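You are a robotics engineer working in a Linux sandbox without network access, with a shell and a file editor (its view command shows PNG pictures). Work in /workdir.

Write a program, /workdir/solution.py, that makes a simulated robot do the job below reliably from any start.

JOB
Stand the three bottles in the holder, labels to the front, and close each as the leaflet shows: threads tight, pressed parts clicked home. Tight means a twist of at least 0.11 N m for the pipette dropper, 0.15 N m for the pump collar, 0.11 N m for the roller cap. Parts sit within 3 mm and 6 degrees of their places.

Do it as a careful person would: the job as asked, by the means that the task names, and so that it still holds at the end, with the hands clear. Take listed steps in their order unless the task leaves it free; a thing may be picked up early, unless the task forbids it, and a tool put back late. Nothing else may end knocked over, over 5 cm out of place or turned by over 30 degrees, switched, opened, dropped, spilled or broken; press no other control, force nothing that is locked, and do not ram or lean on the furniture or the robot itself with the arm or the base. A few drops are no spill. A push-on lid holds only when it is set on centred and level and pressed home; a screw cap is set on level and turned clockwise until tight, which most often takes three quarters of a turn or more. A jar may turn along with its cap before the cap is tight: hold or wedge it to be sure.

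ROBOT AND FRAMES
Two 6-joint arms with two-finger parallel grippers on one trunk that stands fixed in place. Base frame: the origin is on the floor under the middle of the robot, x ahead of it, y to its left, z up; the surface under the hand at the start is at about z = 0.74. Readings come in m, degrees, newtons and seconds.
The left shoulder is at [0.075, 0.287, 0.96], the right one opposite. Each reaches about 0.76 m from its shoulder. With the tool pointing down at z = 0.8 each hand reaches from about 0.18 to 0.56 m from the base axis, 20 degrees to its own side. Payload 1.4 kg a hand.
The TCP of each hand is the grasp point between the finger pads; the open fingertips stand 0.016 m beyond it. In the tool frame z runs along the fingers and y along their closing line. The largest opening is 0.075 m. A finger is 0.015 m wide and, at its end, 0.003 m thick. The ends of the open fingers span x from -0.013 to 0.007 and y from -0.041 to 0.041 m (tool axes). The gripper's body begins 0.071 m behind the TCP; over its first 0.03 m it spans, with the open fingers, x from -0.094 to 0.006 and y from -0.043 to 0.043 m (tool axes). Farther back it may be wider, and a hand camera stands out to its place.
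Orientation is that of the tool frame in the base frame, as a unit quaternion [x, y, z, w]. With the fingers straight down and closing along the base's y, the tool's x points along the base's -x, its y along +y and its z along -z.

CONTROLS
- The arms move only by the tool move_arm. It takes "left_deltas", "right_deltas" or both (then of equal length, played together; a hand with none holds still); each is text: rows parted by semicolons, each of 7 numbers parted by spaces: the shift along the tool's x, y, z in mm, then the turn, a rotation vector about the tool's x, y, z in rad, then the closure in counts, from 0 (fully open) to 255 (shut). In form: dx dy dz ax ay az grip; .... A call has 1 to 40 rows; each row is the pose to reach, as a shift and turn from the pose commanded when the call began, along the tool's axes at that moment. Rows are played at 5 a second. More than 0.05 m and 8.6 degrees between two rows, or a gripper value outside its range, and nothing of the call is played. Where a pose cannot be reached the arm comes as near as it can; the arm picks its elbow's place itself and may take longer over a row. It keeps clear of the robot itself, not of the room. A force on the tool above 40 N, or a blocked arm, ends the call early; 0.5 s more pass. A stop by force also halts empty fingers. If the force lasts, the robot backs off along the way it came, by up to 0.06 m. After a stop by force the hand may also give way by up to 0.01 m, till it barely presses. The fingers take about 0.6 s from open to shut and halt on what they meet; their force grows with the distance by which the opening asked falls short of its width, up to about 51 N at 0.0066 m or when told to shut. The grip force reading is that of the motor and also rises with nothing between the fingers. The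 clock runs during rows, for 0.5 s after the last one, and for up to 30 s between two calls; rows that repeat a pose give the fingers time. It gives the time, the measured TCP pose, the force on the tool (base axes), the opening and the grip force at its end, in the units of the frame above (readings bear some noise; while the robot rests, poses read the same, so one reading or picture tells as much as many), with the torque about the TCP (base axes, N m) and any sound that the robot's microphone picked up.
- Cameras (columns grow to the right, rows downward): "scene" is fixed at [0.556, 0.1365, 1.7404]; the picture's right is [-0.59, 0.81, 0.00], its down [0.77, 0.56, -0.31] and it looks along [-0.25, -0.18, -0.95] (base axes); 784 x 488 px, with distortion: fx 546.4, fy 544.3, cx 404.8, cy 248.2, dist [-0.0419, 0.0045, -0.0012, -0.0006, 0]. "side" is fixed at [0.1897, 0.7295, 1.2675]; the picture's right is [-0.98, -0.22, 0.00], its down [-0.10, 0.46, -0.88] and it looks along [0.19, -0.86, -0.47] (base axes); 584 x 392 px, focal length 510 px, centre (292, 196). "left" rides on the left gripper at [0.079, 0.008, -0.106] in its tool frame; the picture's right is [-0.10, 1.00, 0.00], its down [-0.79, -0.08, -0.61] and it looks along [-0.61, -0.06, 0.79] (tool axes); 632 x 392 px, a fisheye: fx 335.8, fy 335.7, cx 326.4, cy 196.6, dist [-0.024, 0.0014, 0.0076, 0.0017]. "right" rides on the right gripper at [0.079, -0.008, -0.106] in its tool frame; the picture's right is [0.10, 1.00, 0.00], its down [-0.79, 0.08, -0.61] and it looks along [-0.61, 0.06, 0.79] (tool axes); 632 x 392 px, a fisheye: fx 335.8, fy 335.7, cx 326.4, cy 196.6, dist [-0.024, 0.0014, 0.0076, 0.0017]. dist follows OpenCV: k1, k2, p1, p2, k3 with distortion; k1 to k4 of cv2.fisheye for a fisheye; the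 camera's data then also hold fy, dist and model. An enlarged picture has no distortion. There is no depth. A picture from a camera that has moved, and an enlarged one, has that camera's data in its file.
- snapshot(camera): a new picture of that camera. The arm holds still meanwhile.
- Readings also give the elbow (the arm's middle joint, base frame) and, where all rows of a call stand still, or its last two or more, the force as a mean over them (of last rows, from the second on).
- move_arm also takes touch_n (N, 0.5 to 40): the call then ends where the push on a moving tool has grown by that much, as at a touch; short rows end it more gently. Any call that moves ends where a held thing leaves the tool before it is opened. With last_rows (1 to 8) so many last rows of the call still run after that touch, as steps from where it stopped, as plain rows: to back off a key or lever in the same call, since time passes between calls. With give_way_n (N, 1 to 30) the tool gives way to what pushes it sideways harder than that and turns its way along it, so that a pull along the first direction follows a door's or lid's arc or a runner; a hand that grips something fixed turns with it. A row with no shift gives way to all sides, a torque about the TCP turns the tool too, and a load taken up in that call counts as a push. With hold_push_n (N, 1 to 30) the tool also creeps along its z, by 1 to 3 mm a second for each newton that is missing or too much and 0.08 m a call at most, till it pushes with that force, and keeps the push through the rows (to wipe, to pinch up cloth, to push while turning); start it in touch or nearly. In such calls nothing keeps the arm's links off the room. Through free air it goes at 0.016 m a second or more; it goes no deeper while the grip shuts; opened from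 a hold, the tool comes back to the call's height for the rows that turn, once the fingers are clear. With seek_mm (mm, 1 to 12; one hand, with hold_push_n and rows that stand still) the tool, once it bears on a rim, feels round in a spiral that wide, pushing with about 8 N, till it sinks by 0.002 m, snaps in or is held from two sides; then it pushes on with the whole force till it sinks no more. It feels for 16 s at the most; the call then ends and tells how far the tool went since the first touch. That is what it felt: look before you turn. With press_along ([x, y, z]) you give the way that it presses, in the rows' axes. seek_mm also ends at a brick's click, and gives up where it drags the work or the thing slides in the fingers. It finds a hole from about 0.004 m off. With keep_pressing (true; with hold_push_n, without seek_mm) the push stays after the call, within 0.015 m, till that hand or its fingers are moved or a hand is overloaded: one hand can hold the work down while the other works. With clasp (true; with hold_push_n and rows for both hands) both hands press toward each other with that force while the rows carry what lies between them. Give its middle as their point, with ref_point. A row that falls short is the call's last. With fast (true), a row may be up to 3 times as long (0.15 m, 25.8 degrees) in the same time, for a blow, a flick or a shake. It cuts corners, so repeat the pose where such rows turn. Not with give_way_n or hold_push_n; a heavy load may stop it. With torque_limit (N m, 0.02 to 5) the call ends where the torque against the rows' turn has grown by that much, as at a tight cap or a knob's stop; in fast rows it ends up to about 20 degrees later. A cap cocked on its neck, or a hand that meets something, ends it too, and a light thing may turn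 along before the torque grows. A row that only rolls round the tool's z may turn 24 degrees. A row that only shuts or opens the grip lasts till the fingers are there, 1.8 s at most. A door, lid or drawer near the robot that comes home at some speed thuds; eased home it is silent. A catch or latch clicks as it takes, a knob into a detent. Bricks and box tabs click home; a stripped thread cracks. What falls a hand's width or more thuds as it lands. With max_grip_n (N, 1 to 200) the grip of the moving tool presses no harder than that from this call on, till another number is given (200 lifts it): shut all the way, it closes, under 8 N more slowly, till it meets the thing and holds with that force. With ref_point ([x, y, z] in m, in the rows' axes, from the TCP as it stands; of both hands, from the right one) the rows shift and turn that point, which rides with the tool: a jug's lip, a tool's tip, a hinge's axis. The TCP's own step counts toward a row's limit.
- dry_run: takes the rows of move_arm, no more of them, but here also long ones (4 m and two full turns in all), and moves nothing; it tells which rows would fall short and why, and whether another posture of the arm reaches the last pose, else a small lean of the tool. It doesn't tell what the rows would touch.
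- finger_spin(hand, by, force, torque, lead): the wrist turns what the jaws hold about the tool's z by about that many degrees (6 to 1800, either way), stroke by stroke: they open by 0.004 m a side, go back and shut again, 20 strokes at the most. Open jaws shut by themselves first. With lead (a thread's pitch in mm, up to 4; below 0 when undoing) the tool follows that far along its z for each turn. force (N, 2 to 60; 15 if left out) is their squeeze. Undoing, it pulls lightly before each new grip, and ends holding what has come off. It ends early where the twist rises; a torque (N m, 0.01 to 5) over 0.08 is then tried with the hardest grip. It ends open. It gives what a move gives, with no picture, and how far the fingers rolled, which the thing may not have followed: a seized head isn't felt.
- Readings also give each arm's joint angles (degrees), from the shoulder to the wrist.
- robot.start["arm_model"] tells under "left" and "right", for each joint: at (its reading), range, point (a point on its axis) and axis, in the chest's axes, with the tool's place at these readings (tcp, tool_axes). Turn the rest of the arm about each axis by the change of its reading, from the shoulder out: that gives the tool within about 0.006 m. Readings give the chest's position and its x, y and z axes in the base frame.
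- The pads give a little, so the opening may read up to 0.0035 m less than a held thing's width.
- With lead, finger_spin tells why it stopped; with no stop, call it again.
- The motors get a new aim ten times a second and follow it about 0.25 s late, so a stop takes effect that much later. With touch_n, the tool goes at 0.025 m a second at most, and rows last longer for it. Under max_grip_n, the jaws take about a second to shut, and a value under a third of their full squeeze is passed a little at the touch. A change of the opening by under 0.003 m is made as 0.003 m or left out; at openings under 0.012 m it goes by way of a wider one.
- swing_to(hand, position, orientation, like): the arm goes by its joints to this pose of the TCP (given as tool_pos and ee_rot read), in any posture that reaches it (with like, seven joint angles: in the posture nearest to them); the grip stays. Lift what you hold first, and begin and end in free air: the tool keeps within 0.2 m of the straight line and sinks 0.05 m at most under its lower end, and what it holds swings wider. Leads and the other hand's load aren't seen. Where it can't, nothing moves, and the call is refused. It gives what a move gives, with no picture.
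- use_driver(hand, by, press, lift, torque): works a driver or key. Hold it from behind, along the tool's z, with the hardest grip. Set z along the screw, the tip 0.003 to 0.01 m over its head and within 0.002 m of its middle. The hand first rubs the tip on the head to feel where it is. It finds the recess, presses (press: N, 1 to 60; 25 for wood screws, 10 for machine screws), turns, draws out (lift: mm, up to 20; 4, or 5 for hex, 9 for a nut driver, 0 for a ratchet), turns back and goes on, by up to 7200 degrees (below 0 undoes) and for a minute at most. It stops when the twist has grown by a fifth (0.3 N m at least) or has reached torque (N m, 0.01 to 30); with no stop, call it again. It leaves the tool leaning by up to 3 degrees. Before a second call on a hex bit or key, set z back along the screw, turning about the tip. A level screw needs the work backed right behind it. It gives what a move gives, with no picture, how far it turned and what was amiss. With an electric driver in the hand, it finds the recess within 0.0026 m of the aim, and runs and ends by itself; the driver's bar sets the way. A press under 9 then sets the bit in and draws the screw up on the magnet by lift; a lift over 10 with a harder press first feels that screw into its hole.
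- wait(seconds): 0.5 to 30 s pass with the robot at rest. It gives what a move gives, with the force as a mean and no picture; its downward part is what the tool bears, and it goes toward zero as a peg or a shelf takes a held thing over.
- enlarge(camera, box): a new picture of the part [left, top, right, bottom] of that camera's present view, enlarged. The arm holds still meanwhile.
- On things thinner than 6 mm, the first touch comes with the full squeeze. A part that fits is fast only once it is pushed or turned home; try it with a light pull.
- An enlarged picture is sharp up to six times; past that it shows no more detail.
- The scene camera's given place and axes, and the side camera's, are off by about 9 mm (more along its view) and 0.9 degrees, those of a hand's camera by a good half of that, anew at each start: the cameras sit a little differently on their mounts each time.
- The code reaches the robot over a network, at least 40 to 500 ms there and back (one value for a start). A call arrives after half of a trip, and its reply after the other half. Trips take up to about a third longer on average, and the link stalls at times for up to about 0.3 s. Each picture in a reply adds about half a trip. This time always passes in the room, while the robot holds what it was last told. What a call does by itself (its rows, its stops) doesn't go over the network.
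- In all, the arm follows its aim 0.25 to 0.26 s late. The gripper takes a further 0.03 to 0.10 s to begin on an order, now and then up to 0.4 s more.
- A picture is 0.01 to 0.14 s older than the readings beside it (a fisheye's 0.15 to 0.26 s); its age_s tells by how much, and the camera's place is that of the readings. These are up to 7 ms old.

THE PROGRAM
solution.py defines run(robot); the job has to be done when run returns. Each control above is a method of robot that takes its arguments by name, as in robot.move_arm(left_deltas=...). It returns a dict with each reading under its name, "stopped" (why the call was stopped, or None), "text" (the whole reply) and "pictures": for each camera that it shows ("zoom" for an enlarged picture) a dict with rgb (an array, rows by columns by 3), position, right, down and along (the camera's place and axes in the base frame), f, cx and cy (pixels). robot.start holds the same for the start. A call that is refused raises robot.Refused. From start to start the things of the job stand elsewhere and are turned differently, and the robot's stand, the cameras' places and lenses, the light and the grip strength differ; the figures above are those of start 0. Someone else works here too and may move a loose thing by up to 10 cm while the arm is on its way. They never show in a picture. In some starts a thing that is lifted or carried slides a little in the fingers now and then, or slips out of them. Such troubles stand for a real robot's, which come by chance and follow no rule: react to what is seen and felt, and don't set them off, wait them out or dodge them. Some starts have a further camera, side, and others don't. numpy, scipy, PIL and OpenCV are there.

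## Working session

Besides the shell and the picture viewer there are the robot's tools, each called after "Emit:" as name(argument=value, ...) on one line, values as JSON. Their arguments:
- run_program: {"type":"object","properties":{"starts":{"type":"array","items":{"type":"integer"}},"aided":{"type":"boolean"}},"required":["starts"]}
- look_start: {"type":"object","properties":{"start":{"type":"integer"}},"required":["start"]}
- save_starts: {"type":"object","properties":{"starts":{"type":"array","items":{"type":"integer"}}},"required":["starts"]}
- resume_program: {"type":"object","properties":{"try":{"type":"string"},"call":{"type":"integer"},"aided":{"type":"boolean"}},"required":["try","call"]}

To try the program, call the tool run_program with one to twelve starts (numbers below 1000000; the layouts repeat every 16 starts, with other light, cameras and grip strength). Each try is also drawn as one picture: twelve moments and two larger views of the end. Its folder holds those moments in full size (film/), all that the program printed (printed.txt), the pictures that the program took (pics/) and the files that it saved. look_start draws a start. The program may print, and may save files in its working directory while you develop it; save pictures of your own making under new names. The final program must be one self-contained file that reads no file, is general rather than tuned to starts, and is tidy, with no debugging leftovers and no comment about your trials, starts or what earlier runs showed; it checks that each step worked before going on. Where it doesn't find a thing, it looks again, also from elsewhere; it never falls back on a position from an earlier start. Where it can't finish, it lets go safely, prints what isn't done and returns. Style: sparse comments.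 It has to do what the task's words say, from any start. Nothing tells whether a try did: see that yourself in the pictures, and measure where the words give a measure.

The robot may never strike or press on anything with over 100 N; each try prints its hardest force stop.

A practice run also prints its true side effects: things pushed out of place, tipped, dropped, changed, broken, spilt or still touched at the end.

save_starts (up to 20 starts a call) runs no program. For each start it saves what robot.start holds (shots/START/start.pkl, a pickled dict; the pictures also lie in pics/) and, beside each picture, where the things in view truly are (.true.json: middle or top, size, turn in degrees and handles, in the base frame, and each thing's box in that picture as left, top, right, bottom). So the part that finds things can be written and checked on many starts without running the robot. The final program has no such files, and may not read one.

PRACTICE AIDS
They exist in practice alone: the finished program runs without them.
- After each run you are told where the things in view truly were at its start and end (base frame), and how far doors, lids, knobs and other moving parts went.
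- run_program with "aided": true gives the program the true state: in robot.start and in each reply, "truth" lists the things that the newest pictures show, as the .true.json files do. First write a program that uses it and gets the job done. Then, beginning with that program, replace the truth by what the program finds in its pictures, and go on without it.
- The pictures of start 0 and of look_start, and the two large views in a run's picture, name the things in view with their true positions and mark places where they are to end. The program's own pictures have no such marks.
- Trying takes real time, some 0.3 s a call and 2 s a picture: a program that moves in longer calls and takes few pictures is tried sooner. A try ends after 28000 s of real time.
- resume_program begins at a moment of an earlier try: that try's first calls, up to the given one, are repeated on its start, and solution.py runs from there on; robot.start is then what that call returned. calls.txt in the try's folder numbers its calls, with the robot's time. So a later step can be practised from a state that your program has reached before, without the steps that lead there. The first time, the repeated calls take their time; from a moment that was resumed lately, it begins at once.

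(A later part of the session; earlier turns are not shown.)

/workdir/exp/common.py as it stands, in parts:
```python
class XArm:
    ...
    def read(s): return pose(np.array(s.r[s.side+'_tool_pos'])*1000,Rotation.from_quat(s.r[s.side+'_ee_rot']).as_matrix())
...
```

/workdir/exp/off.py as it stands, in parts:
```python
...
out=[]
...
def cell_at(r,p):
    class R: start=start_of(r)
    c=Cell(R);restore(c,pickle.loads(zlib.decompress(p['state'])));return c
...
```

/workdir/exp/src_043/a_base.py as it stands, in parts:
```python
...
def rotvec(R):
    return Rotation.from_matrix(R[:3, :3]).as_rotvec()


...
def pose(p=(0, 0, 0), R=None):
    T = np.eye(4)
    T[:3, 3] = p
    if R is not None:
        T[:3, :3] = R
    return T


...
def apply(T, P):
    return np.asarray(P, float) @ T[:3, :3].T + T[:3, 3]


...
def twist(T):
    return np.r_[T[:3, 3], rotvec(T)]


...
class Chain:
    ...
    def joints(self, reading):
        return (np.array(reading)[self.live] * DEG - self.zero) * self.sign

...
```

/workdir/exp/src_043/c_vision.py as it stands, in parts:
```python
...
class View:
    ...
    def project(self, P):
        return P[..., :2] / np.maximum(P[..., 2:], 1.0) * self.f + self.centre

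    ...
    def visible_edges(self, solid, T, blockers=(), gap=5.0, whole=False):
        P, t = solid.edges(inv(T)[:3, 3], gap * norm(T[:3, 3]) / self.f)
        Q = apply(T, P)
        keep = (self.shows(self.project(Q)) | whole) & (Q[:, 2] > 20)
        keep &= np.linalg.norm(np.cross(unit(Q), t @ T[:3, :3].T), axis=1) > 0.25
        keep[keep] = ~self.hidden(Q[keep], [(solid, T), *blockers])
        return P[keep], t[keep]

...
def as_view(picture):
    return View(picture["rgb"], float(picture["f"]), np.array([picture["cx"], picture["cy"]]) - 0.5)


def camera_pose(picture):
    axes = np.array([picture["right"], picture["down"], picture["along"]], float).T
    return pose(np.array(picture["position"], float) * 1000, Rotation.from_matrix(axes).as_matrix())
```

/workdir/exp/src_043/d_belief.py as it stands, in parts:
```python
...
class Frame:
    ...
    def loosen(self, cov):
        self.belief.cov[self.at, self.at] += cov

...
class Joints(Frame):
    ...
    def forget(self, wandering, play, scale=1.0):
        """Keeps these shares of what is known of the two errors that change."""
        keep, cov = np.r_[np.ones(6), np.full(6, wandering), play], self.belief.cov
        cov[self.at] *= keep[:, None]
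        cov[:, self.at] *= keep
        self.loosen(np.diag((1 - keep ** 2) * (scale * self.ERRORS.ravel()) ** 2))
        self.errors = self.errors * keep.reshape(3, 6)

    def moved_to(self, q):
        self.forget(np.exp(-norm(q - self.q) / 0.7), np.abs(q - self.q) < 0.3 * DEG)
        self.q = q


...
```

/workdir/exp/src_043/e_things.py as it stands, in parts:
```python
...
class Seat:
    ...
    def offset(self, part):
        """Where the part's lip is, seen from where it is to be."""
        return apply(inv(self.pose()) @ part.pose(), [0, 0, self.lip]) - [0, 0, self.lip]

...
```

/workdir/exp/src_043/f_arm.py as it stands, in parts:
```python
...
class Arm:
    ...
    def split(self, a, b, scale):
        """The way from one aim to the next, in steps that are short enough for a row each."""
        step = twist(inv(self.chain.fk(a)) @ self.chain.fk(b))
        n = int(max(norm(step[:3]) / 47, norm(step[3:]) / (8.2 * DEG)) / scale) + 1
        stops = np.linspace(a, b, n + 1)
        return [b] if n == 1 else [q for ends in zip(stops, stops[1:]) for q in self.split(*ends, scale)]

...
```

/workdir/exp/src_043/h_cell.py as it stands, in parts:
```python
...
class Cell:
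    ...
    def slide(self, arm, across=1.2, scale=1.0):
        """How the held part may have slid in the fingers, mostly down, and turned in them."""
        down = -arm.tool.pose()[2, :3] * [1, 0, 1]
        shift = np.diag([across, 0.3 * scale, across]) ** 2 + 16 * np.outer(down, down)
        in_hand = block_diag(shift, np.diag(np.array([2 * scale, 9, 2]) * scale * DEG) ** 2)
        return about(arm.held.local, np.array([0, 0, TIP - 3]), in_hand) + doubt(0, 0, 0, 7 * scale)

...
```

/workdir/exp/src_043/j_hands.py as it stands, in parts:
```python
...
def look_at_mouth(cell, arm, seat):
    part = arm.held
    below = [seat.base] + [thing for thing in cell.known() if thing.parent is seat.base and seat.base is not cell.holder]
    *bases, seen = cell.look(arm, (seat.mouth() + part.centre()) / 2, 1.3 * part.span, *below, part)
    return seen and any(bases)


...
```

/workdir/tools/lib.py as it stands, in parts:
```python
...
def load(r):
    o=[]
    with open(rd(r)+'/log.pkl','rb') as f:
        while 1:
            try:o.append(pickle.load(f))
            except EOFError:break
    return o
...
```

View /workdir/v/a.jpg

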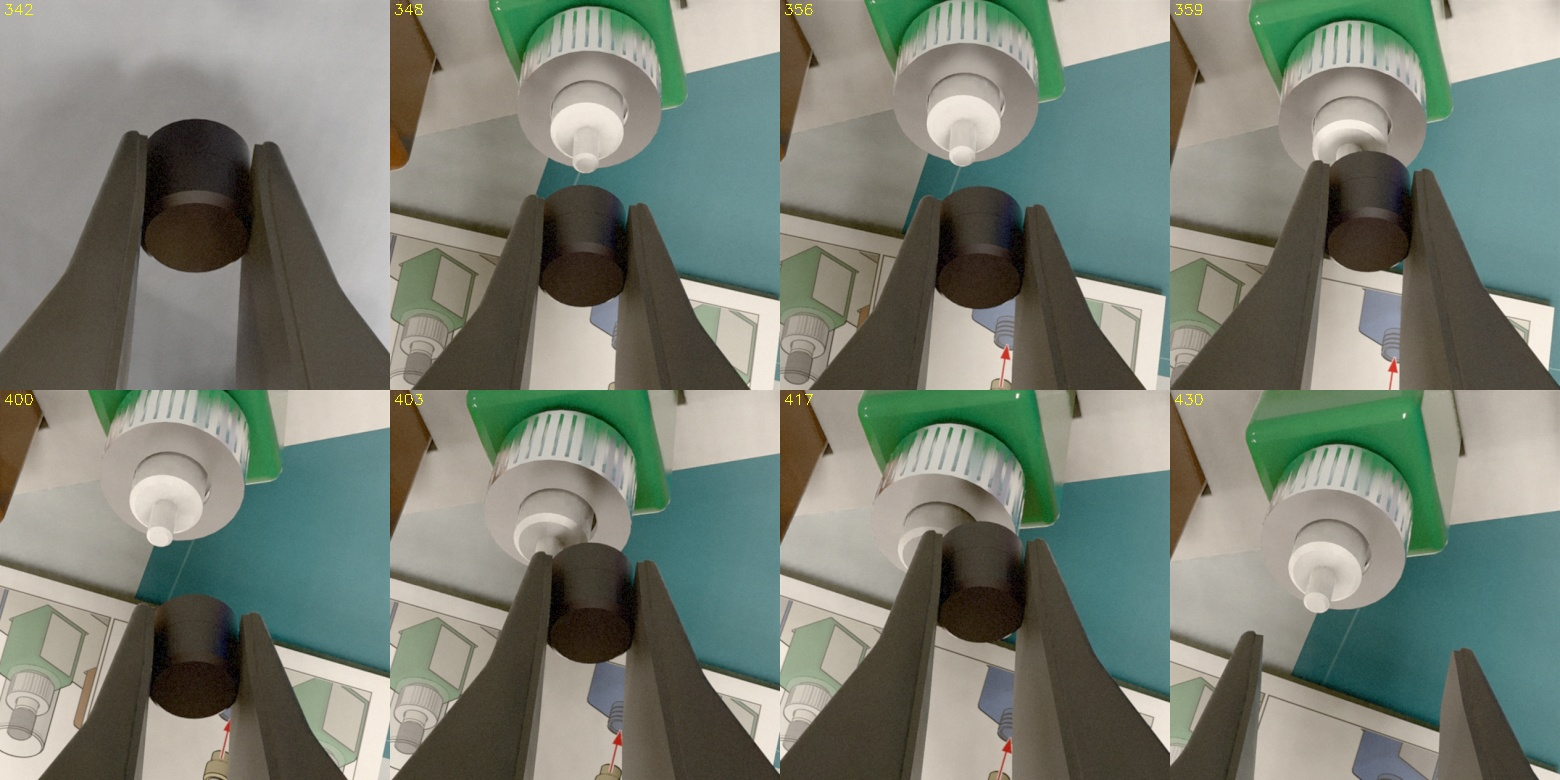

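```bash
cd /workdir && cat exp/off.py; cat src/c_vision.py; grep -n "=====" runs/044_start1001/log.txt | grep -A3 button
```

```text
import sys; sys.path.insert(0,'/workdir')
from tools.lib import *
import os,json,time
SRC=sorted(glob.glob('/workdir/src/*.py'))
for f in SRC: exec(compile(open(f).read(),f,'exec'),globals())
exec(open('/workdir/exp/dev.py').read().split("def MARK")[0])
out=[]
def dbg(*a): out.append(' '.join('%.2f'%x if isinstance(x,(float,np.floating)) else str(x) for x in a))
def dump(*a): pass
def MARK(*a): pass
RUNS=['16','17.0','17.3','17.20','17.5','17.23','17.8','17.28','17.9','17.26']
def start_of(r):
    s=[x for k,c,x in load(r) if k=='start'][0]
    for p in s['pictures'].values(): p['rgb']=np.zeros((392,632,3),np.uint8)
    return s
def cell_at(r,p):
    class R: start=start_of(r)
    c=Cell(R);restore(c,pickle.loads(zlib.decompress(p['state'])));return c
def view_of(p,arm):
    return as_view(dict(p,rgb=p['rgb']))
# ---------------------------------------------------------------- seeing

RAY_STEPS = np.cumsum(0.4 * 1.075 ** np.arange(48))


class Fit:
    """A pose in the camera's frame, what the picture tells of it, and the share of its edges that were found,
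    in all and on its weakest side."""

    def __init__(self, T, info, hits, outward):
        self.T, self.info, self.count = T, info, len(hits)
        self.support = float(hits.sum() / max(self.count, 1))
        sides = np.arange(8) * np.pi / 4
        weights = np.maximum(outward @ [np.cos(sides), np.sin(sides)], 0) ** 6
        shares = (hits @ weights + 0.3) / (weights.sum(0) + 1)
        self.weakest = float(shares[weights.sum(0) > 2].min(initial=self.support))


class View:
    """An undistorted picture. Poses that its methods take are in the camera's frame."""

    def __init__(self, rgb, f, centre):
        self.rgb, self.f, self.centre = np.asarray(rgb, np.float32), f, centre
        self.size = np.array(self.rgb.shape[1::-1])
        self.maps, self.anchored = {}, False
        self.soft = cv2.GaussianBlur(self.rgb, (0, 0), 1.0)
        self.gx = cv2.Sobel(self.soft, cv2.CV_32F, 1, 0, scale=0.125)
        self.gy = cv2.Sobel(self.soft, cv2.CV_32F, 0, 1, scale=0.125)
        self.slope = np.sqrt((self.gx ** 2 + self.gy ** 2).sum(2))
        self.grain = max(0.35, float(np.percentile(self.slope[::4, ::4], 40)))

    def reduced(self, k):
        """The picture k times smaller, in which only strong edges count."""
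        if k > 1 and -k not in self.maps:
            w, h = self.size // k
            rgb = self.rgb[:h * k, :w * k].reshape(h, k, w, k, 3).mean((1, 3))
            small = View(rgb, self.f / k, (self.centre + 0.5) / k - 0.5)
            small.grain = max(small.grain, 0.005 * float(np.percentile(rgb, 80)))
            self.maps[-k] = small
        return self.maps.get(-k, self)

    def project(self, P):
        return P[..., :2] / np.maximum(P[..., 2:], 1.0) * self.f + self.centre

    def on_level(self, camera, uv, z):
        d = np.c_[(uv - self.centre) / self.f, np.ones(len(uv))] @ camera[:3, :3].T
        return camera[:3, 3] + d * (z - camera[2, 3]) / np.minimum(d[:, 2:], -1e-6)

    def shows(self, uv, border=4):
        return ((uv > border) & (uv < self.size - 1 - border)).all(-1)

    def sample(self, image, uv):
        uv = np.asarray(uv, np.float32)
        flat = uv.reshape(len(uv), -1, 2)
        got = cv2.remap(image, flat[..., 0], flat[..., 1], cv2.INTER_LINEAR, borderMode=cv2.BORDER_REPLICATE)
        return got.reshape(uv.shape[:-1] + image.shape[2:])

    def hidden(self, P, blockers):
        hit, rays = np.zeros(len(P), bool), unit(P)
        for solid, T in blockers:
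            middle, radius = bounds(solid)
            ahead = ((P - apply(T, middle)) * rays).sum(1)
            near = (np.linalg.norm(np.cross(rays, apply(T, middle)), axis=1) < radius) & (ahead > -radius) & ~hit
            if near.any():
                ahead = ahead[near, None]
                steps = np.where(ahead > radius, ahead + np.linspace(-radius, radius, len(RAY_STEPS)), RAY_STEPS)
                hit[near] = solid.inside(apply(inv(T), P[near, None] - rays[near, None] * steps[..., None])).any(1)
        return hit

    def visible_edges(self, solid, T, blockers=(), gap=5.0, whole=False):
        P, t = solid.edges(inv(T)[:3, 3], gap * norm(T[:3, 3]) / self.f)
        Q = apply(T, P)
        keep = (self.shows(self.project(Q)) | whole) & (Q[:, 2] > 20)
        keep &= np.linalg.norm(np.cross(unit(Q), t @ T[:3, :3].T), axis=1) > 0.25
        keep[keep] = ~self.hidden(Q[keep], [(solid, T), *blockers])
        return P[keep], t[keep]

    def outline(self, P, t, T):
        Q = apply(T, P)
        uv = self.project(Q)
        along = unit(self.project(Q + 0.05 * t @ T[:3, :3].T) - uv)
        return Q, uv, np.c_[-along[:, 1], along[:, 0]]

    def nearest_edges(self, uv, n, reach):
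        """Along each normal: the offset of the likeliest edge, and how clear that edge is."""
        s = np.arange(-reach - 1, reach + 1.01, 0.5)
        at = uv[:, None] + s[:, None] * n[:, None]
        side = np.c_[n[:, 1], -n[:, 0]][:, None]
        gx = sum(self.sample(self.gx, at + k * side) for k in (-1.5, 0, 1.5)) / 3
        gy = sum(self.sample(self.gy, at + k * side) for k in (-1.5, 0, 1.5)) / 3
        nx, ny = n[:, 0, None, None], n[:, 1, None, None]
        across = np.linalg.norm(gx * nx + gy * ny, axis=2)
        askew = np.linalg.norm(gy * nx - gx * ny, axis=2)
        a, b, c = across[:, :-4], across[:, 2:-2], across[:, 4:]
        peak = (b >= across[:, 1:-3]) & (b > across[:, 3:-1]) & (askew[:, 2:-2] < 0.5 * b)
        clear = np.where(peak, b ** 2 / (b ** 2 + (3 * self.grain) ** 2), 0)
        best = (clear * b ** 0.25 * np.exp(-0.7 * (s[2:-2] / reach) ** 2)).argmax(1)
        rows = np.arange(len(uv))
        a, b, c = a[rows, best], b[rows, best], c[rows, best]
        shift = np.clip(0.5 * (c - a) / np.maximum(2 * b - a - c, 1e-6), -0.6, 0.6)
        return s[2:-2][best] + shift, clear[rows, best]

    def refine(self, solid, T, prior, mean=None, blockers=(), reach=6.0, gap=4.0):
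        """Moves the solid until its edges lie on those of the picture."""
        mean = T if mean is None else mean
        for k, r in enumerate(np.r_[np.geomspace(reach, 2.0, 6), 2.0]):
            if k % 3 == 0:
                P, t = self.visible_edges(solid, T, blockers, gap)
            if len(P) < 8:
                return Fit(T, np.zeros((6, 6)), np.zeros(0), np.zeros((0, 2)))
            Q, uv, n = self.outline(P, t, T)
            off, clear = self.nearest_edges(uv, n, r)
            g = np.c_[n, -(n * Q[:, :2]).sum(1) / Q[:, 2]] * self.f / Q[:, 2:] @ T[:3, :3]
            J = np.c_[g, np.cross(P, g)]
            pull, x = twist(inv(T) @ mean), np.zeros(6)
            for scale in (r / 2, r / 3, r / 4):
                w = clear / (1 + ((off - J @ x) / scale) ** 2) ** 2 * min(1.0, 40 / len(P)) / (0.15 * r) ** 2
                info = J.T @ (w[:, None] * J)
                x = np.linalg.solve(info + prior, J.T @ (w * off) + prior @ pull)
            T = T @ from_twist(x)
        outward = n * np.sign(((uv - uv.mean(0)) * n).sum(1))[:, None]
        near = np.clip(0.2 * self.f / Q[:, 2], 0.8, 1.3)
        return Fit(T, info, clear * np.exp(-0.5 * ((off - J @ x) / near) ** 2), outward)

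    def edge_maps(self, slack):
        """For each of twelve directions: how clear an edge lies within slack pixels."""
        if slack not in self.maps:
            xx, xy, yy = (self.gx ** 2).sum(2), (self.gx * self.gy).sum(2), (self.gy ** 2).sum(2)
            total = xx + yy + 1e-6
            clear = total / (total + (4 * self.grain) ** 2 + 0.5 * cv2.GaussianBlur(total, (0, 0), 2.5))
            disc = cv2.getStructuringElement(cv2.MORPH_ELLIPSE, (2 * slack + 1,) * 2)
            maps = []
            for a in np.arange(12) * np.pi / 12:
                c, s = np.float32(np.cos(a)), np.float32(np.sin(a))
                share = np.square(np.square(np.square((xx * c * c + 2 * xy * c * s + yy * s * s) / total)))
                m = cv2.GaussianBlur(cv2.dilate(clear * share, disc), (0, 0), 0.5 * slack + 0.3)
                m[[0, -1]] = m[:, [0, -1]] = 0.15
                maps.append(m)
            self.maps[slack] = np.array(maps)
        return self.maps[slack]

    def match(self, solid, T, shifts, slack, blockers=(), most=120, whole=False):
        """How well the solid's edges agree with the picture for each of many shifts of it."""
        P, t = self.visible_edges(solid, T, blockers, max(4.0, 4 * bounds(solid)[1] * self.f / norm(T[:3, 3]) / most), whole)
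        if len(P) < 8:
            return np.zeros(len(shifts))
        some = np.unique(np.linspace(0, len(P) - 1, most).astype(int))
        Q, _, n = self.outline(P[some], t[some], T)
        which = np.round(np.arctan2(n[:, 1], n[:, 0]) * 12 / np.pi).astype(int) % 12
        uv = np.clip(self.project(Q + shifts[:, None]) + 0.5, 0, self.size - 1).astype(int)
        return self.edge_maps(slack)[which, uv[..., 1], uv[..., 0]].mean(1)

    def search(self, solid, T, cov, blockers=(), tries=3):
        """Fits the solid at the places that match best among those that the covariance allows."""
        middle, radius = bounds(solid)
        centre = apply(T, middle)
        ray, pixel = unit(centre), centre[2] / self.f
        side = unit(np.cross([0, 1, 0], ray))
        axes = np.array([side, np.cross(ray, side), ray])
        A = axes @ T[:3, :3] @ adjoint(pose(-middle))[:3]
        S = A @ cov @ A.T
        slope = np.linalg.solve(S[:2, :2], S[:2, 2])
        within = 3.5 * np.sqrt(np.diag(S)[:2]) + 2.0
        slack = int(np.clip(round(within.max() / pixel / 25), 1, 4))
        step = max(1.5 * slack * pixel, within.max() / 30)
        deep = step * norm(centre) / radius
        grid = np.stack(np.meshgrid(*(np.arange(-int(w / s), int(w / s) + 1) * s for w, s in (
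            (within[0], step), (within[1], step), (3 * np.sqrt(S[2, 2] - slope @ S[:2, 2]), deep)))), -1)
        grid[..., 2] += grid[..., :2] @ slope
        shifts = grid.reshape(-1, 3) @ axes
        values, ways = np.linalg.eigh(cov[3:, 3:] * ([[1, 1, 0], [1, 1, 0], [0, 0, 0]] if isinstance(solid, Lathe) else 1))
        turns = [np.zeros(3)]
        for sigma, way in zip(np.sqrt(values[1:]), ways.T[1:]):
            n = min(2, int(sigma * radius / pixel / (3 + 2 * slack) + 0.5 * (radius > 60)))
            turns = [v + way * k * 2 * sigma / (n + 0.5) for v in turns for k in range(-n, n + 1)]
        starts = [T @ turned(np.eye(4), v, middle) for v in turns]
        score = np.array([self.match(solid, start, shifts, slack, blockers).reshape(grid.shape[:3]) for start in starts])
        tops = np.flatnonzero((score == ndimage.maximum_filter(score, (1, 3, 3, 3))) & (score >= 0.85 * score.max()))
        tops = tops[np.argsort(-score.ravel()[tops])[:tries]]
        prior = np.linalg.inv(2 * cov)
        fits = [self.refine(solid, shifted(starts[i // len(shifts)], shifts[i % len(shifts)]), prior, T, blockers, 4.0 + slack)
                for i in tops]
        return max(fits, key=lambda fit: fit.support)


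def as_view(picture):
    return View(picture["rgb"], float(picture["f"]), np.array([picture["cx"], picture["cy"]]) - 0.5)


def camera_pose(picture):
    axes = np.array([picture["right"], picture["down"], picture["along"]], float).T
    return pose(np.array(picture["position"], float) * 1000, Rotation.from_matrix(axes).as_matrix())
680:[368] ===== button t=816 real 973
694:[376] ===== held button t=834 real 988
701:[379] ===== over button t=838 real 996
735:[397] ===== cover t=873 real 1054
754:[407] ===== held cover t=896 real 1074
761:[410] ===== over cover t=902 real 1082
```

```bash
cd /workdir && cat > exp/rep1001.py <<'E'
exec(open('/workdir/exp/off.py').read())
np.set_printoptions(precision=2,suppress=True,linewidth=200)
L=load('44.1001');S=[x[1] for k,c,x in L if k=='mark' and x[0]=='over button'][0]
c=cell_at('44.1001',dict(state=S));arm=c.arms[1];part=arm.held;seat=c.seats['button'];T=c.things
d='/workdir/runs/043_start1001';calls=[l.split() for l in open(d+'/calls.txt')]
E=[int(x[0]) for x in calls if x[-1]=='enlarge'];F=sorted([f for f in glob.glob(d+'/pics/*.png') if '/000_' not in f],key=lambda f:int(f.split('/')[-1].split('_')[0]))
m=dict(zip(E,F));keep=[]
print('locals',[(n,twist(T[n].local)*[1,1,1,57,57,57]) for n in('pump','collar')])
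part.loosen(c.slide(arm,2))
for e in [e for e in E if 344<=e<=417]:
    p=json.load(open(m[e][:-3]+'json'));p['rgb']=cv2.imread(m[e])[:,:,::-1].copy()
    arm.joints.moved_to(arm.chain.ik(camera_pose(p)@inv(arm.mount)));arm.joints.forget(1.0,np.array([0,1,1,0,0,1]),0.4)
    v=as_view(p);out.clear();DBG['draw']=[]
    th=[part] if e==344 else [c.holder,seat.base] if e==345 else [seat.base,T['pump'],T['collar'],part]
    if 'NEW' in os.environ and e>345:
        c.look=lambda a,pt,sp,*things:[c.see(v,a,t) for t in things];look_at_mouth(c,arm,seat)
    else: [c.see(v,arm,t) for t in th]
    stem=apply(inv(T['pump'].pose())@part.pose(),[0,0,0])
    print(e,'off',seat.offset(part),'by pump',stem[:2],'pump',T['pump'].local[:2,3],rotvec(T['pump'].local)[:2]*57,'collar',T['collar'].local[:2,3])
    if 'V' in os.environ: print('   '+'\n   '.join(o[:120] for o in out))
E
python3 exp/rep1001.py
```

```text
locals [('pump', array([ -0.08,   0.14,  74.94,  -1.18,  -0.14, -10.1 ])), ('collar', array([  0.03,  -0.19,  65.67,   0.11,  -0.12, -99.36]))]
344 off [ 3.05 -3.54 27.58] by pump [ 3.91 -3.92] pump [-0.08  0.14] [-1.18 -0.14] collar [ 0.03 -0.19]
345 off [ 3.07 -3.5  27.65] by pump [ 3.93 -3.88] pump [-0.08  0.14] [-1.18 -0.15] collar [ 0.02 -0.19]
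348 off [-3.67 -1.25 18.37] by pump [-0.98 -2.2 ] pump [-1.62  0.22] [-0.8 -1.3] collar [-0.51 -0.61]
350 off [-1.44 -1.54 18.12] by pump [ 1.22 -3.15] pump [-0.94  1.01] [-1.16 -2.15] collar [-0.39  0.55]
352 off [-0.84 -3.18 18.18] by pump [ 2.04 -4.41] pump [-0.91  0.8 ] [-1.09 -2.17] collar [-0.39  0.31]
354 off [-0.21 -4.67 18.37] by pump [ 2.89 -5.81] pump [-0.88  0.87] [-1.02 -2.13] collar [-0.38  0.37]
356 off [ 0.01 -3.37 18.36] by pump [ 2.78 -4.37] pump [-0.85  0.77] [-0.97 -2.05] collar [-0.37  0.27]
359 off [0.81 1.16 8.06] by pump [3.18 0.03] pump [-1.18  1.11] [-1.21 -3.07] collar [-0.52  0.64]
362 off [-2.43 -3.35 21.69] by pump [ 1.49 -5.11] pump [-1.13  1.25] [-0.84 -3.08] collar [-0.53  0.64]
364 off [-1.37 -2.99 22.6 ] by pump [ 2.55 -4.57] pump [-1.15  1.15] [-0.97 -3.12] collar [-0.53  0.58]
366 off [-1.9   1.25 23.37] by pump [ 3.37 -1.25] pump [-2.02  1.86] [-1.43 -4.68] collar [-0.8   1.42]
368 off [-2.84 -1.72 23.35] by pump [ 3.57 -3.86] pump [-1.98  1.46] [-1.38 -5.79] collar [-0.89  0.87]
371 off [-0.05  1.9   6.49] by pump [4.04 0.43] pump [-2.03  1.48] [-1.4  -5.88] collar [-0.94  0.88]
374 off [-2.86 -0.79 22.64] by pump [ 3.32 -2.83] pump [-1.96  1.44] [-1.26 -5.83] collar [-0.86  1.01]
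376 off [-3.21  0.49 22.7 ] by pump [ 3.91 -1.98] pump [-2.37  1.75] [-1.51 -6.89] collar [-1.05  1.3 ]
378 off [-2.57 -0.92 23.26] by pump [ 4.7  -3.13] pump [-2.3   1.85] [-1.12 -6.77] collar [-1.01  1.5 ]
381 off [-0.03  2.51  6.69] by pump [4.87 0.92] pump [-2.43  1.84] [-1.01 -7.1 ] collar [-1.1  1.5]
384 off [-3.92 -1.18 24.65] by pump [ 3.86 -3.41] pump [-2.38  1.83] [-0.87 -7.07] collar [-1.05  1.63]
386 off [-4.7  -1.62 25.77] by pump [ 3.43 -4.13] pump [-2.41  1.9 ] [-1.   -7.17] collar [-1.3  0.6]
388 off [-5.44 -0.54 25.22] by pump [ 3.35 -3.39] pump [-2.73  2.02] [-1.27 -7.96] collar [-1.27  1.6 ]
391 off [-1.86  2.98  6.39] by pump [3.64 0.89] pump [-2.74  2.02] [-1.26 -7.99] collar [-1.28  1.6 ]
394 off [-4.23  0.65 24.53] by pump [ 4.37 -2.23] pump [-2.78  2.11] [-1.5  -8.05] collar [-1.37  0.86]
396 off [-3.3  -0.85 23.24] by pump [ 5.99 -3.  ] pump [-3.03  1.51] [-1.71 -8.79] collar [-1.42  0.89]
398 off [-2.83 -2.14 23.67] by pump [ 6.99 -4.2 ] pump [-3.05  1.39] [-1.94 -9.18] collar [-1.4   0.82]
400 off [-2.37 -3.   24.25] by pump [ 7.58 -4.79] pump [-2.99  1.32] [-1.75 -9.14] collar [-1.35  0.81]
403 off [1.33 0.69 6.85] by pump [ 7.78 -0.28] pump [-3.01  1.35] [-1.81 -9.18] collar [-1.37  0.85]
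406 off [-3.69  4.76 25.03] by pump [5.28 2.08] pump [-3.02  1.54] [-2.22 -9.24] collar [-1.88  2.28]
408 off [-2.21  1.46 21.36] by pump [ 7.67 -1.95] pump [-3.58  2.73] [-2.33 -9.61] collar [-1.82  2.22]
410 off [-2.53  1.37 24.52] by pump [ 8.05 -1.6 ] pump [-3.7   2.49] [-1.85 -9.73] collar [-1.93  2.09]
412 off [-3.29 -1.67 23.62] by pump [ 7.86 -3.24] pump [-3.66  1.38] [ -1.32 -10.45] collar [-1.77  0.96]
414 off [-2.32 -0.39 24.16] by pump [ 8.69 -1.7 ] pump [-3.67  1.31] [ -1.24 -10.45] collar [-1.75  0.95]
417 off [3.47 7.97 7.72] by pump [10.29  7.79] pump [-4.04  1.16] [ -1.31 -10.47] collar [-1.75  0.97]
```

```bash
cd /workdir && cat >> exp/rep1001.py <<'E'
    if e in (345,348,366,376,400,417):
        im=((p['rgb']/255.)**0.7*255).astype(np.uint8).copy()
        for solid,TT,good,bl in DBG['draw']:
            if good:
                P,t=v.visible_edges(solid,TT,bl,4.0)
                for u in v.project(apply(TT,P)): cv2.circle(im,tuple(np.round(u).astype(int).tolist()),1,(255,0,0) if isinstance(solid,Union) else (0,0,255),-1)
        keep.append(cv2.resize(im,(520,520))[:,:,::-1])
cv2.imwrite('/workdir/v/a.jpg',np.vstack([np.hstack(keep[:3]),np.hstack(keep[3:])]))
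E
V=1 python3 exp/rep1001.py | sed -n 2,22p; cat src/b_shapes.py | sed -n 1,140p
```

```text
344 off [ 3.05 -3.54 27.58] by pump [ 3.91 -3.92] pump [-0.08  0.14] [-1.18 -0.14] collar [ 0.03 -0.19]
     fit button  sup 0.75 weak 0.61 n 284 surprise 0.8 [ 1.53 -0.53  1.27 -0.21 -0.49  0.01] size 0.0%
345 off [ 3.07 -3.5  27.65] by pump [ 3.93 -3.88] pump [-0.08  0.14] [-1.18 -0.15] collar [ 0.02 -0.19]
     fit holder  sup 0.89 weak 0.63 n 422 surprise 0.1 [-0.04  0.04  0.03  0.01  0.02  0.03] size -0.6%
     fit green bottle  sup 0.53 weak 0.38 n 82 surprise 1.7 [-0.19 -0.   -0.24 -0.    0.11 -0.2 ] size -0.4%
348 off [-3.67 -1.25 18.37] by pump [-0.98 -2.2 ] pump [-1.62  0.22] [-0.8 -1.3] collar [-0.51 -0.61]
     fit green bottle SLIP sup 0.90 weak 0.34 n 80 surprise 4.8 [-2.61 -0.17 -0.43  0.45  3.2  -0.81] size -0.4%
     fit pump SLIP sup 0.51 weak 0.30 n 289 surprise 4.6 [-1.71 -0.05  0.29  0.62 -1.36 -0.11] size -0.2%
     fit collar SLIP sup 0.76 weak 0.58 n 381 surprise 6.9 [ 0.14 -0.53  0.67  3.04 -0.24 -0.19] size 0.0%
     fit button  sup 0.64 weak 0.43 n 225 surprise 0.6 [ 0.06 -0.05 -0.13 -0.02  0.04 -0.  ] size 0.0%
350 off [-1.44 -1.54 18.12] by pump [ 1.22 -3.15] pump [-0.94  1.01] [-1.16 -2.15] collar [-0.39  0.55]
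     fit green bottle  sup 0.85 weak 0.69 n 62 surprise 1.4 [ 0.15 -1.73 -0.15 -0.26  0.15  0.39] size -0.4%
     fit pump SLIP sup 0.62 weak 0.46 n 283 surprise 4.4 [ 0.4   1.44  0.64 -0.37 -1.37 -0.07] size -0.2%
     fit collar SLIP sup 0.77 weak 0.55 n 378 surprise 2.7 [-1.09 -0.08  0.01 -0.51  0.25  0.06] size 0.1%
     fit button  sup 0.63 weak 0.41 n 228 surprise 0.5 [ 0.02 -0.02 -0.08  0.01  0.02 -0.  ] size 0.1%
352 off [-0.84 -3.18 18.18] by pump [ 2.04 -4.41] pump [-0.91  0.8 ] [-1.09 -2.17] collar [-0.39  0.31]
     fit green bottle  sup 0.87 weak 0.76 n 61 surprise 0.9 [-0.38  0.47 -0.11  0.02  0.05  0.07] size -0.4%
     fit pump  sup 0.63 weak 0.51 n 298 surprise 2.8 [ 0.13  0.02  0.51  0.04 -0.08 -0.01] size -0.1%
     fit collar  sup 0.75 weak 0.52 n 361 surprise 1.8 [ 0.2   0.02  0.07  0.03 -0.05 -0.  ] size 0.1%
     fit button  sup 0.65 weak 0.46 n 228 surprise 0.3 [ 0.   -0.01 -0.04  0.02 -0.01 -0.  ] size 0.1%
354 off [-0.21 -4.67 18.37] by pump [ 2.89 -5.81] pump [-0.88  0.87] [-1.02 -2.13] collar [-0.38  0.37]
# ---------------------------------------------------------------- solids
# A solid gives the points and tangents of the edges that an eye may see, and tells what lies in it.

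def line_points(a, b, step, trim=0.0):
    a, b = np.asarray(a, float), np.asarray(b, float)
    length = norm(b - a)
    n = max(1, int(round(length / step)))
    s = trim + (np.arange(n) + 0.5) / n * (length - 2 * trim)
    t = (b - a) / length
    return a + s[:, None] * t, np.tile(t, (n, 1))


def stacked(pieces):
    pieces = list(pieces) or [(np.zeros((0, 3)), np.zeros((0, 3)))]
    return np.vstack([p for p, _ in pieces]), np.vstack([t for _, t in pieces])


def bounds(solid):
    """The middle and the radius of a ball round the solid."""
    if not hasattr(solid, "ball"):
        hull = solid.hull()
        middle = (hull.min(0) + hull.max(0)) / 2
        solid.ball = middle, float(np.linalg.norm(hull - middle, axis=1).max())
    return solid.ball


class Lathe:
    """A solid of revolution. Its outline is (r, z) pairs, anticlockwise; a third entry marks a smooth corner."""

    def __init__(self, *outline):
        self.rz = np.array([p[:2] for p in outline], float)
        self.smooth = [len(p) > 2 for p in outline]
        d = np.roll(self.rz, -1, 0) - self.rz
        self.normals = unit(np.c_[d[:, 1], -d[:, 0]])
        self.foot = self.rz[:, 1].min() - 1
        cells = np.round((self.rz - [0, self.foot]) * 10).astype(np.int32)
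        grid = np.zeros(cells.max(0)[::-1] + 10, np.uint8)
        cv2.fillPoly(grid, [cells], 1)
        self.grid = cv2.erode(grid, np.ones((5, 5), np.uint8)) > 0

    def inside(self, P):
        i = np.clip((P[..., 2] - self.foot) * 10 + 0.5, 0, self.grid.shape[0] - 1).astype(int)
        j = np.clip(np.hypot(P[..., 0], P[..., 1]) * 10 + 0.5, 0, self.grid.shape[1] - 1).astype(int)
        return self.grid[i, j]

    def edges(self, eye, step):
        out, away, toward = [], norm(eye[:2]) + 1e-9, bearing(eye)
        for i, (r, z) in enumerate(self.rz):
            if r > 0:
                n = max(10, int(2 * np.pi * r / step))
                a = toward + (np.arange(n) + 0.5) * 2 * np.pi / n
                if self.smooth[i]:
                    facing = [nr * (away * np.cos(a - toward) - r) + nz * (eye[2] - z)
                              for nr, nz in (self.normals[i - 1], self.normals[i])]
                    a = a[facing[0] * facing[1] < 0]
                out.append((np.c_[r * np.cos(a), r * np.sin(a), z + 0 * a], np.c_[-np.sin(a), np.cos(a), 0 * a]))
            nr, nz = self.normals[i]
            r2, z2 = self.rz[(i + 1) % len(self.rz)]
            c = (nr * r - nz * (eye[2] - z)) / (nr * away) if nr > 0.1 else 2
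            if abs(c) < 1 and np.hypot(r2 - r, z2 - z) > 0.5 * step:
                for a in toward + np.arccos(c) * np.array([-1, 1]):
                    out.append(line_points([r * np.cos(a), r * np.sin(a), z],
                                           [r2 * np.cos(a), r2 * np.sin(a), z2], step))
        return stacked(out)

    def hull(self):
        a = np.arange(12) * np.pi / 6
        return np.vstack([np.c_[r * np.cos(a), r * np.sin(a), z + 0 * a] for r, z in self.rz])

    def skin(self):
        rings = []
        for a, b in zip(self.rz, np.roll(self.rz, -1, 0)):
            for r, z in np.linspace(a, b, int(norm(b - a) / 5) + 1, endpoint=False):
                t = np.linspace(0, 2 * np.pi, int(1.5 * r) + 1, endpoint=False)
                rings.append(np.c_[r * np.cos(t), r * np.sin(t), z + 0 * t])
        return np.vstack(rings)


class Box:
    """A box; with rounded edges only its outline is seen."""

    def __init__(self, low, high, radius=0.0):
        self.middle = (np.array(low, float) + high) / 2
        self.half = np.array(high, float) - self.middle - radius
        self.radius = radius

    def depth(self, P):
        d = np.abs(P - self.middle) - self.half
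        if not self.radius:
            return -d.max(-1)
        return self.radius - np.linalg.norm(np.maximum(d, 0), axis=-1)

    def inside(self, P):
        return self.depth(P) > 0.1

    def edges(self, eye, step):
        out, axes = [], np.eye(3)
        for k in np.flatnonzero(self.half > 0.5):
            i, j = (k + 1) % 3, (k + 2) % 3
            for si, sj in ((1, 1), (1, -1), (-1, 1), (-1, -1)):
                if (si < 0 and not self.half[i]) or (sj < 0 and not self.half[j]):
                    continue
                p = self.middle + si * self.half[i] * axes[i] + sj * self.half[j] * axes[j]
                if self.radius:
                    v = eye - p
                    turn = np.arccos(min(1.0, self.radius / np.hypot(v[i], v[j])))
                    a = wrap(np.arctan2(sj * v[j], si * v[i]) + np.array([-turn, turn]))
                    a = a[(a >= 0) & (a <= np.pi / 2)]
                    if not len(a):
                        continue
                    p = p + self.radius * (si * np.cos(a[0]) * axes[i] + sj * np.sin(a[0]) * axes[j])
                out.append(line_points(p - self.half[k] * axes[k], p + self.half[k] * axes[k], step, 0.4))
        return stacked(out)

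    def hull(self):
        signs = np.array([[x, y, z] for x in (-1, 1) for y in (-1, 1) for z in (-1, 1)])
        return self.middle + signs * (self.half + self.radius)

    def skin(self):
        half = self.half + self.radius
        P = np.stack(np.meshgrid(*(np.linspace(-1, 1, int(h / 4) + 2) for h in half)), -1).reshape(-1, 3)
        return self.middle + P[np.abs(P).max(1) == 1] * half


class Union:
    """Solids, each at a pose of its own if one is given, less some box-shaped hollows."""

    def __init__(self, *members, hollows=()):
        self.members = [m if isinstance(m, tuple) else (m, np.eye(4)) for m in members]
        self.hollows = hollows

    def inside(self, P):
        hit = np.zeros(P.shape[:-1], bool)
        for solid, T in self.members:
            hit |= solid.inside(apply(inv(T), P))
        for hollow in self.hollows:
            hit &= hollow.depth(P) < -0.1
        return hit

    def edges(self, eye, step):
```

View /workdir/v/a.jpg

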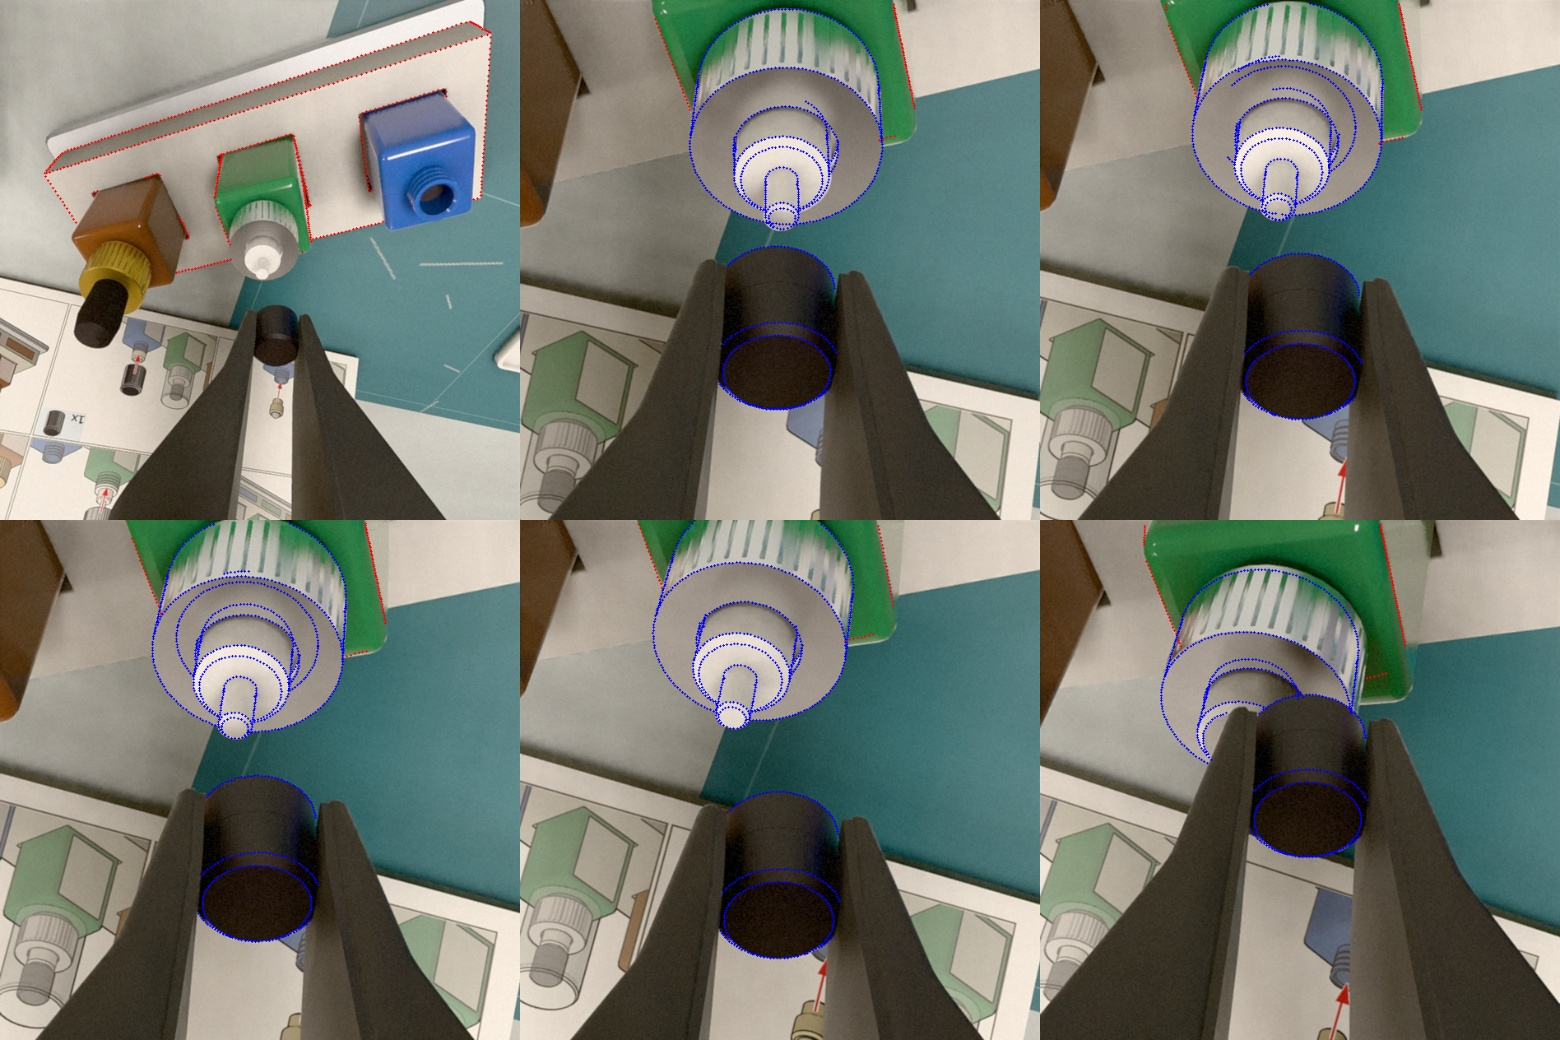

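```bash
cd /workdir && cat > exp/coax.py <<'E'
exec(open('/workdir/exp/off.py').read())
np.set_printoptions(precision=2,suppress=True,linewidth=200)
import collections
R=collections.defaultdict(list)
for d in sorted(glob.glob('/workdir/runs/04[014]_*')):
    r='%d.%s'%(int(d.split('/')[-1][:3]),d.split('start')[1])
    try: L=load(r)
    except Exception as e: continue
    for tag,names in (('held button',('pump','collar')),('cover',('pump','collar','button')),('pump',('wiper','dropper')),('over cap',('ball',)),('held collar',('pump',))):
        S=[x[1] for k,c,x in L if k=='mark' and x[0]==tag]
        if not S: continue
        c=cell_at(r,dict(state=S[-1]))
        for n in names:
            t=c.things[n]
            if t.home:
                T=inv(c.seats[n].local)@t.local;R[tag,n].append([*T[:3,3],T[0,2]*57,T[1,2]*57])
        if tag=='over cap':
            for n in BOTTLES: T=inv(c.seats[n].local)@c.things[n].local;R['end','bottles'].append([*T[:3,3],T[0,2]*57,T[1,2]*57])
for k,v in R.items(): v=np.array(v);print(k,len(v),'mean',v.mean(0),'sd',v.std(0),'max',np.abs(v).max(0))
E
python3 exp/coax.py; sed -n 140,183p src/b_shapes.py
```

```text
('held button', 'pump') 26 mean [-0.12 -0.07 -0.02  0.19  0.03] sd [0.44 0.35 0.1  0.7  0.6 ] max [0.87 0.84 0.28 2.48 1.49]
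('held button', 'collar') 26 mean [-0.    0.04  0.19 -0.05  0.07] sd [0.44 0.44 0.19 0.43 0.43] max [1.15 0.81 0.79 1.26 0.89]
('cover', 'pump') 26 mean [-0.05  0.05 -0.02 -0.01  0.  ] sd [0.52 0.41 0.19 0.89 0.68] max [1.07 1.06 0.62 2.9  1.25]
('cover', 'collar') 26 mean [-0.09  0.21  0.2  -0.1   0.19] sd [0.28 0.49 0.21 0.95 0.32] max [0.73 1.35 0.72 3.46 0.75]
('cover', 'button') 26 mean [-0.19  0.46  0.13 -0.06  0.06] sd [0.79 0.82 0.2  0.91 0.45] max [1.82 2.88 0.84 3.3  1.06]
('pump', 'wiper') 26 mean [-0.01  0.16  0.23 -0.16  0.14] sd [0.25 0.34 0.14 0.5  0.38] max [0.85 1.06 0.42 1.48 0.98]
('pump', 'dropper') 26 mean [ 0.01  0.12  0.05 -0.14 -0.02] sd [0.72 0.39 0.05 0.64 0.48] max [2.33 0.85 0.14 1.68 1.17]
('over cap', 'ball') 25 mean [ 0.01  0.25  0.03 -0.16  0.03] sd [0.43 0.46 0.08 0.36 0.3 ] max [1.03 0.86 0.24 1.05 0.72]
('end', 'bottles') 75 mean [ 0.07 -0.16  0.04  0.08  0.1 ] sd [0.78 0.56 0.14 0.6  0.38] max [2.5  2.35 0.46 2.94 1.11]
('held collar', 'pump') 26 mean [-0.07 -0.04  0.05  0.04 -0.16] sd [0.46 0.38 0.04 0.36 0.29] max [1.19 0.93 0.11 0.76 0.68]
    def edges(self, eye, step):
        out = [hollow.edges(eye, step) for hollow in self.hollows]
        for solid, T in self.members:
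            P, t = solid.edges(apply(inv(T), eye), step)
            out.append((apply(T, P), t @ T[:3, :3].T))
        return stacked(out)

    def hull(self):
        return np.vstack([apply(T, solid.hull()) for solid, T in self.members])

    def skin(self):
        return np.vstack([apply(T, solid.skin()) for solid, T in self.members])


class Fingers:
    """Both fingers in the tool's frame, at an opening."""

    # Corners of one finger, with y counted from its tip's inner face.
    OUTER = np.array([[6.12, 3.11, 14.28], [6.12, 7.82, -12.04], [6.12, 24.03, -51.0]])
    BACK = np.array([[-13.46, -0.1, 6.12], [-47.12, 1.96, -30.6]])
    TIP = np.array([[6.12, 0.0, 15.81], [6.12, 2.55, 15.81]])

    def __init__(self, width, margin=0.0):
        self.margin = margin
        self.width = 1.02 * width

    def inside(self, P):
        x, y, z = P[..., 0], np.abs(P[..., 1]) - self.width / 2, P[..., 2]
        outer = np.interp(z, self.OUTER[::-1, 2], self.OUTER[::-1, 1])
        inner = np.interp(z, self.BACK[::-1, 2], self.BACK[::-1, 1])
        back = np.interp(z, [-55, -30, 16], [-94, -48, -6])
        m = self.margin - 0.3
        finger = (y > inner - min(m, 0.1)) & (y < outer + m) & (x > back - 1.4 * m) & (z < self.TIP[0, 2] + m)
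        body = (z < -60 + m) & (x > -94 - m) & (np.abs(P[..., 1]) < np.maximum(43, self.width / 2 + 22) + m)
        return (finger | body) & (x < self.OUTER[0, 0] + m)

    def edges(self, eye, step):
        lines = [self.OUTER[:2], self.OUTER[1:], self.BACK, self.TIP]
        gap = np.array([0, self.width / 2, 0])
        return stacked(line_points((a + gap) * [1, s, 1], (b + gap) * [1, s, 1], step * share, trim)
                       for (a, b), share, trim in zip(lines, (1, 1.5, 2, 0.15), (2, 3, 2, 0.7)) for s in (-1, 1))

    def hull(self):
        return Box([-46, -self.width / 2 - 24, -50], [6, self.width / 2 + 24, 16]).hull()
```

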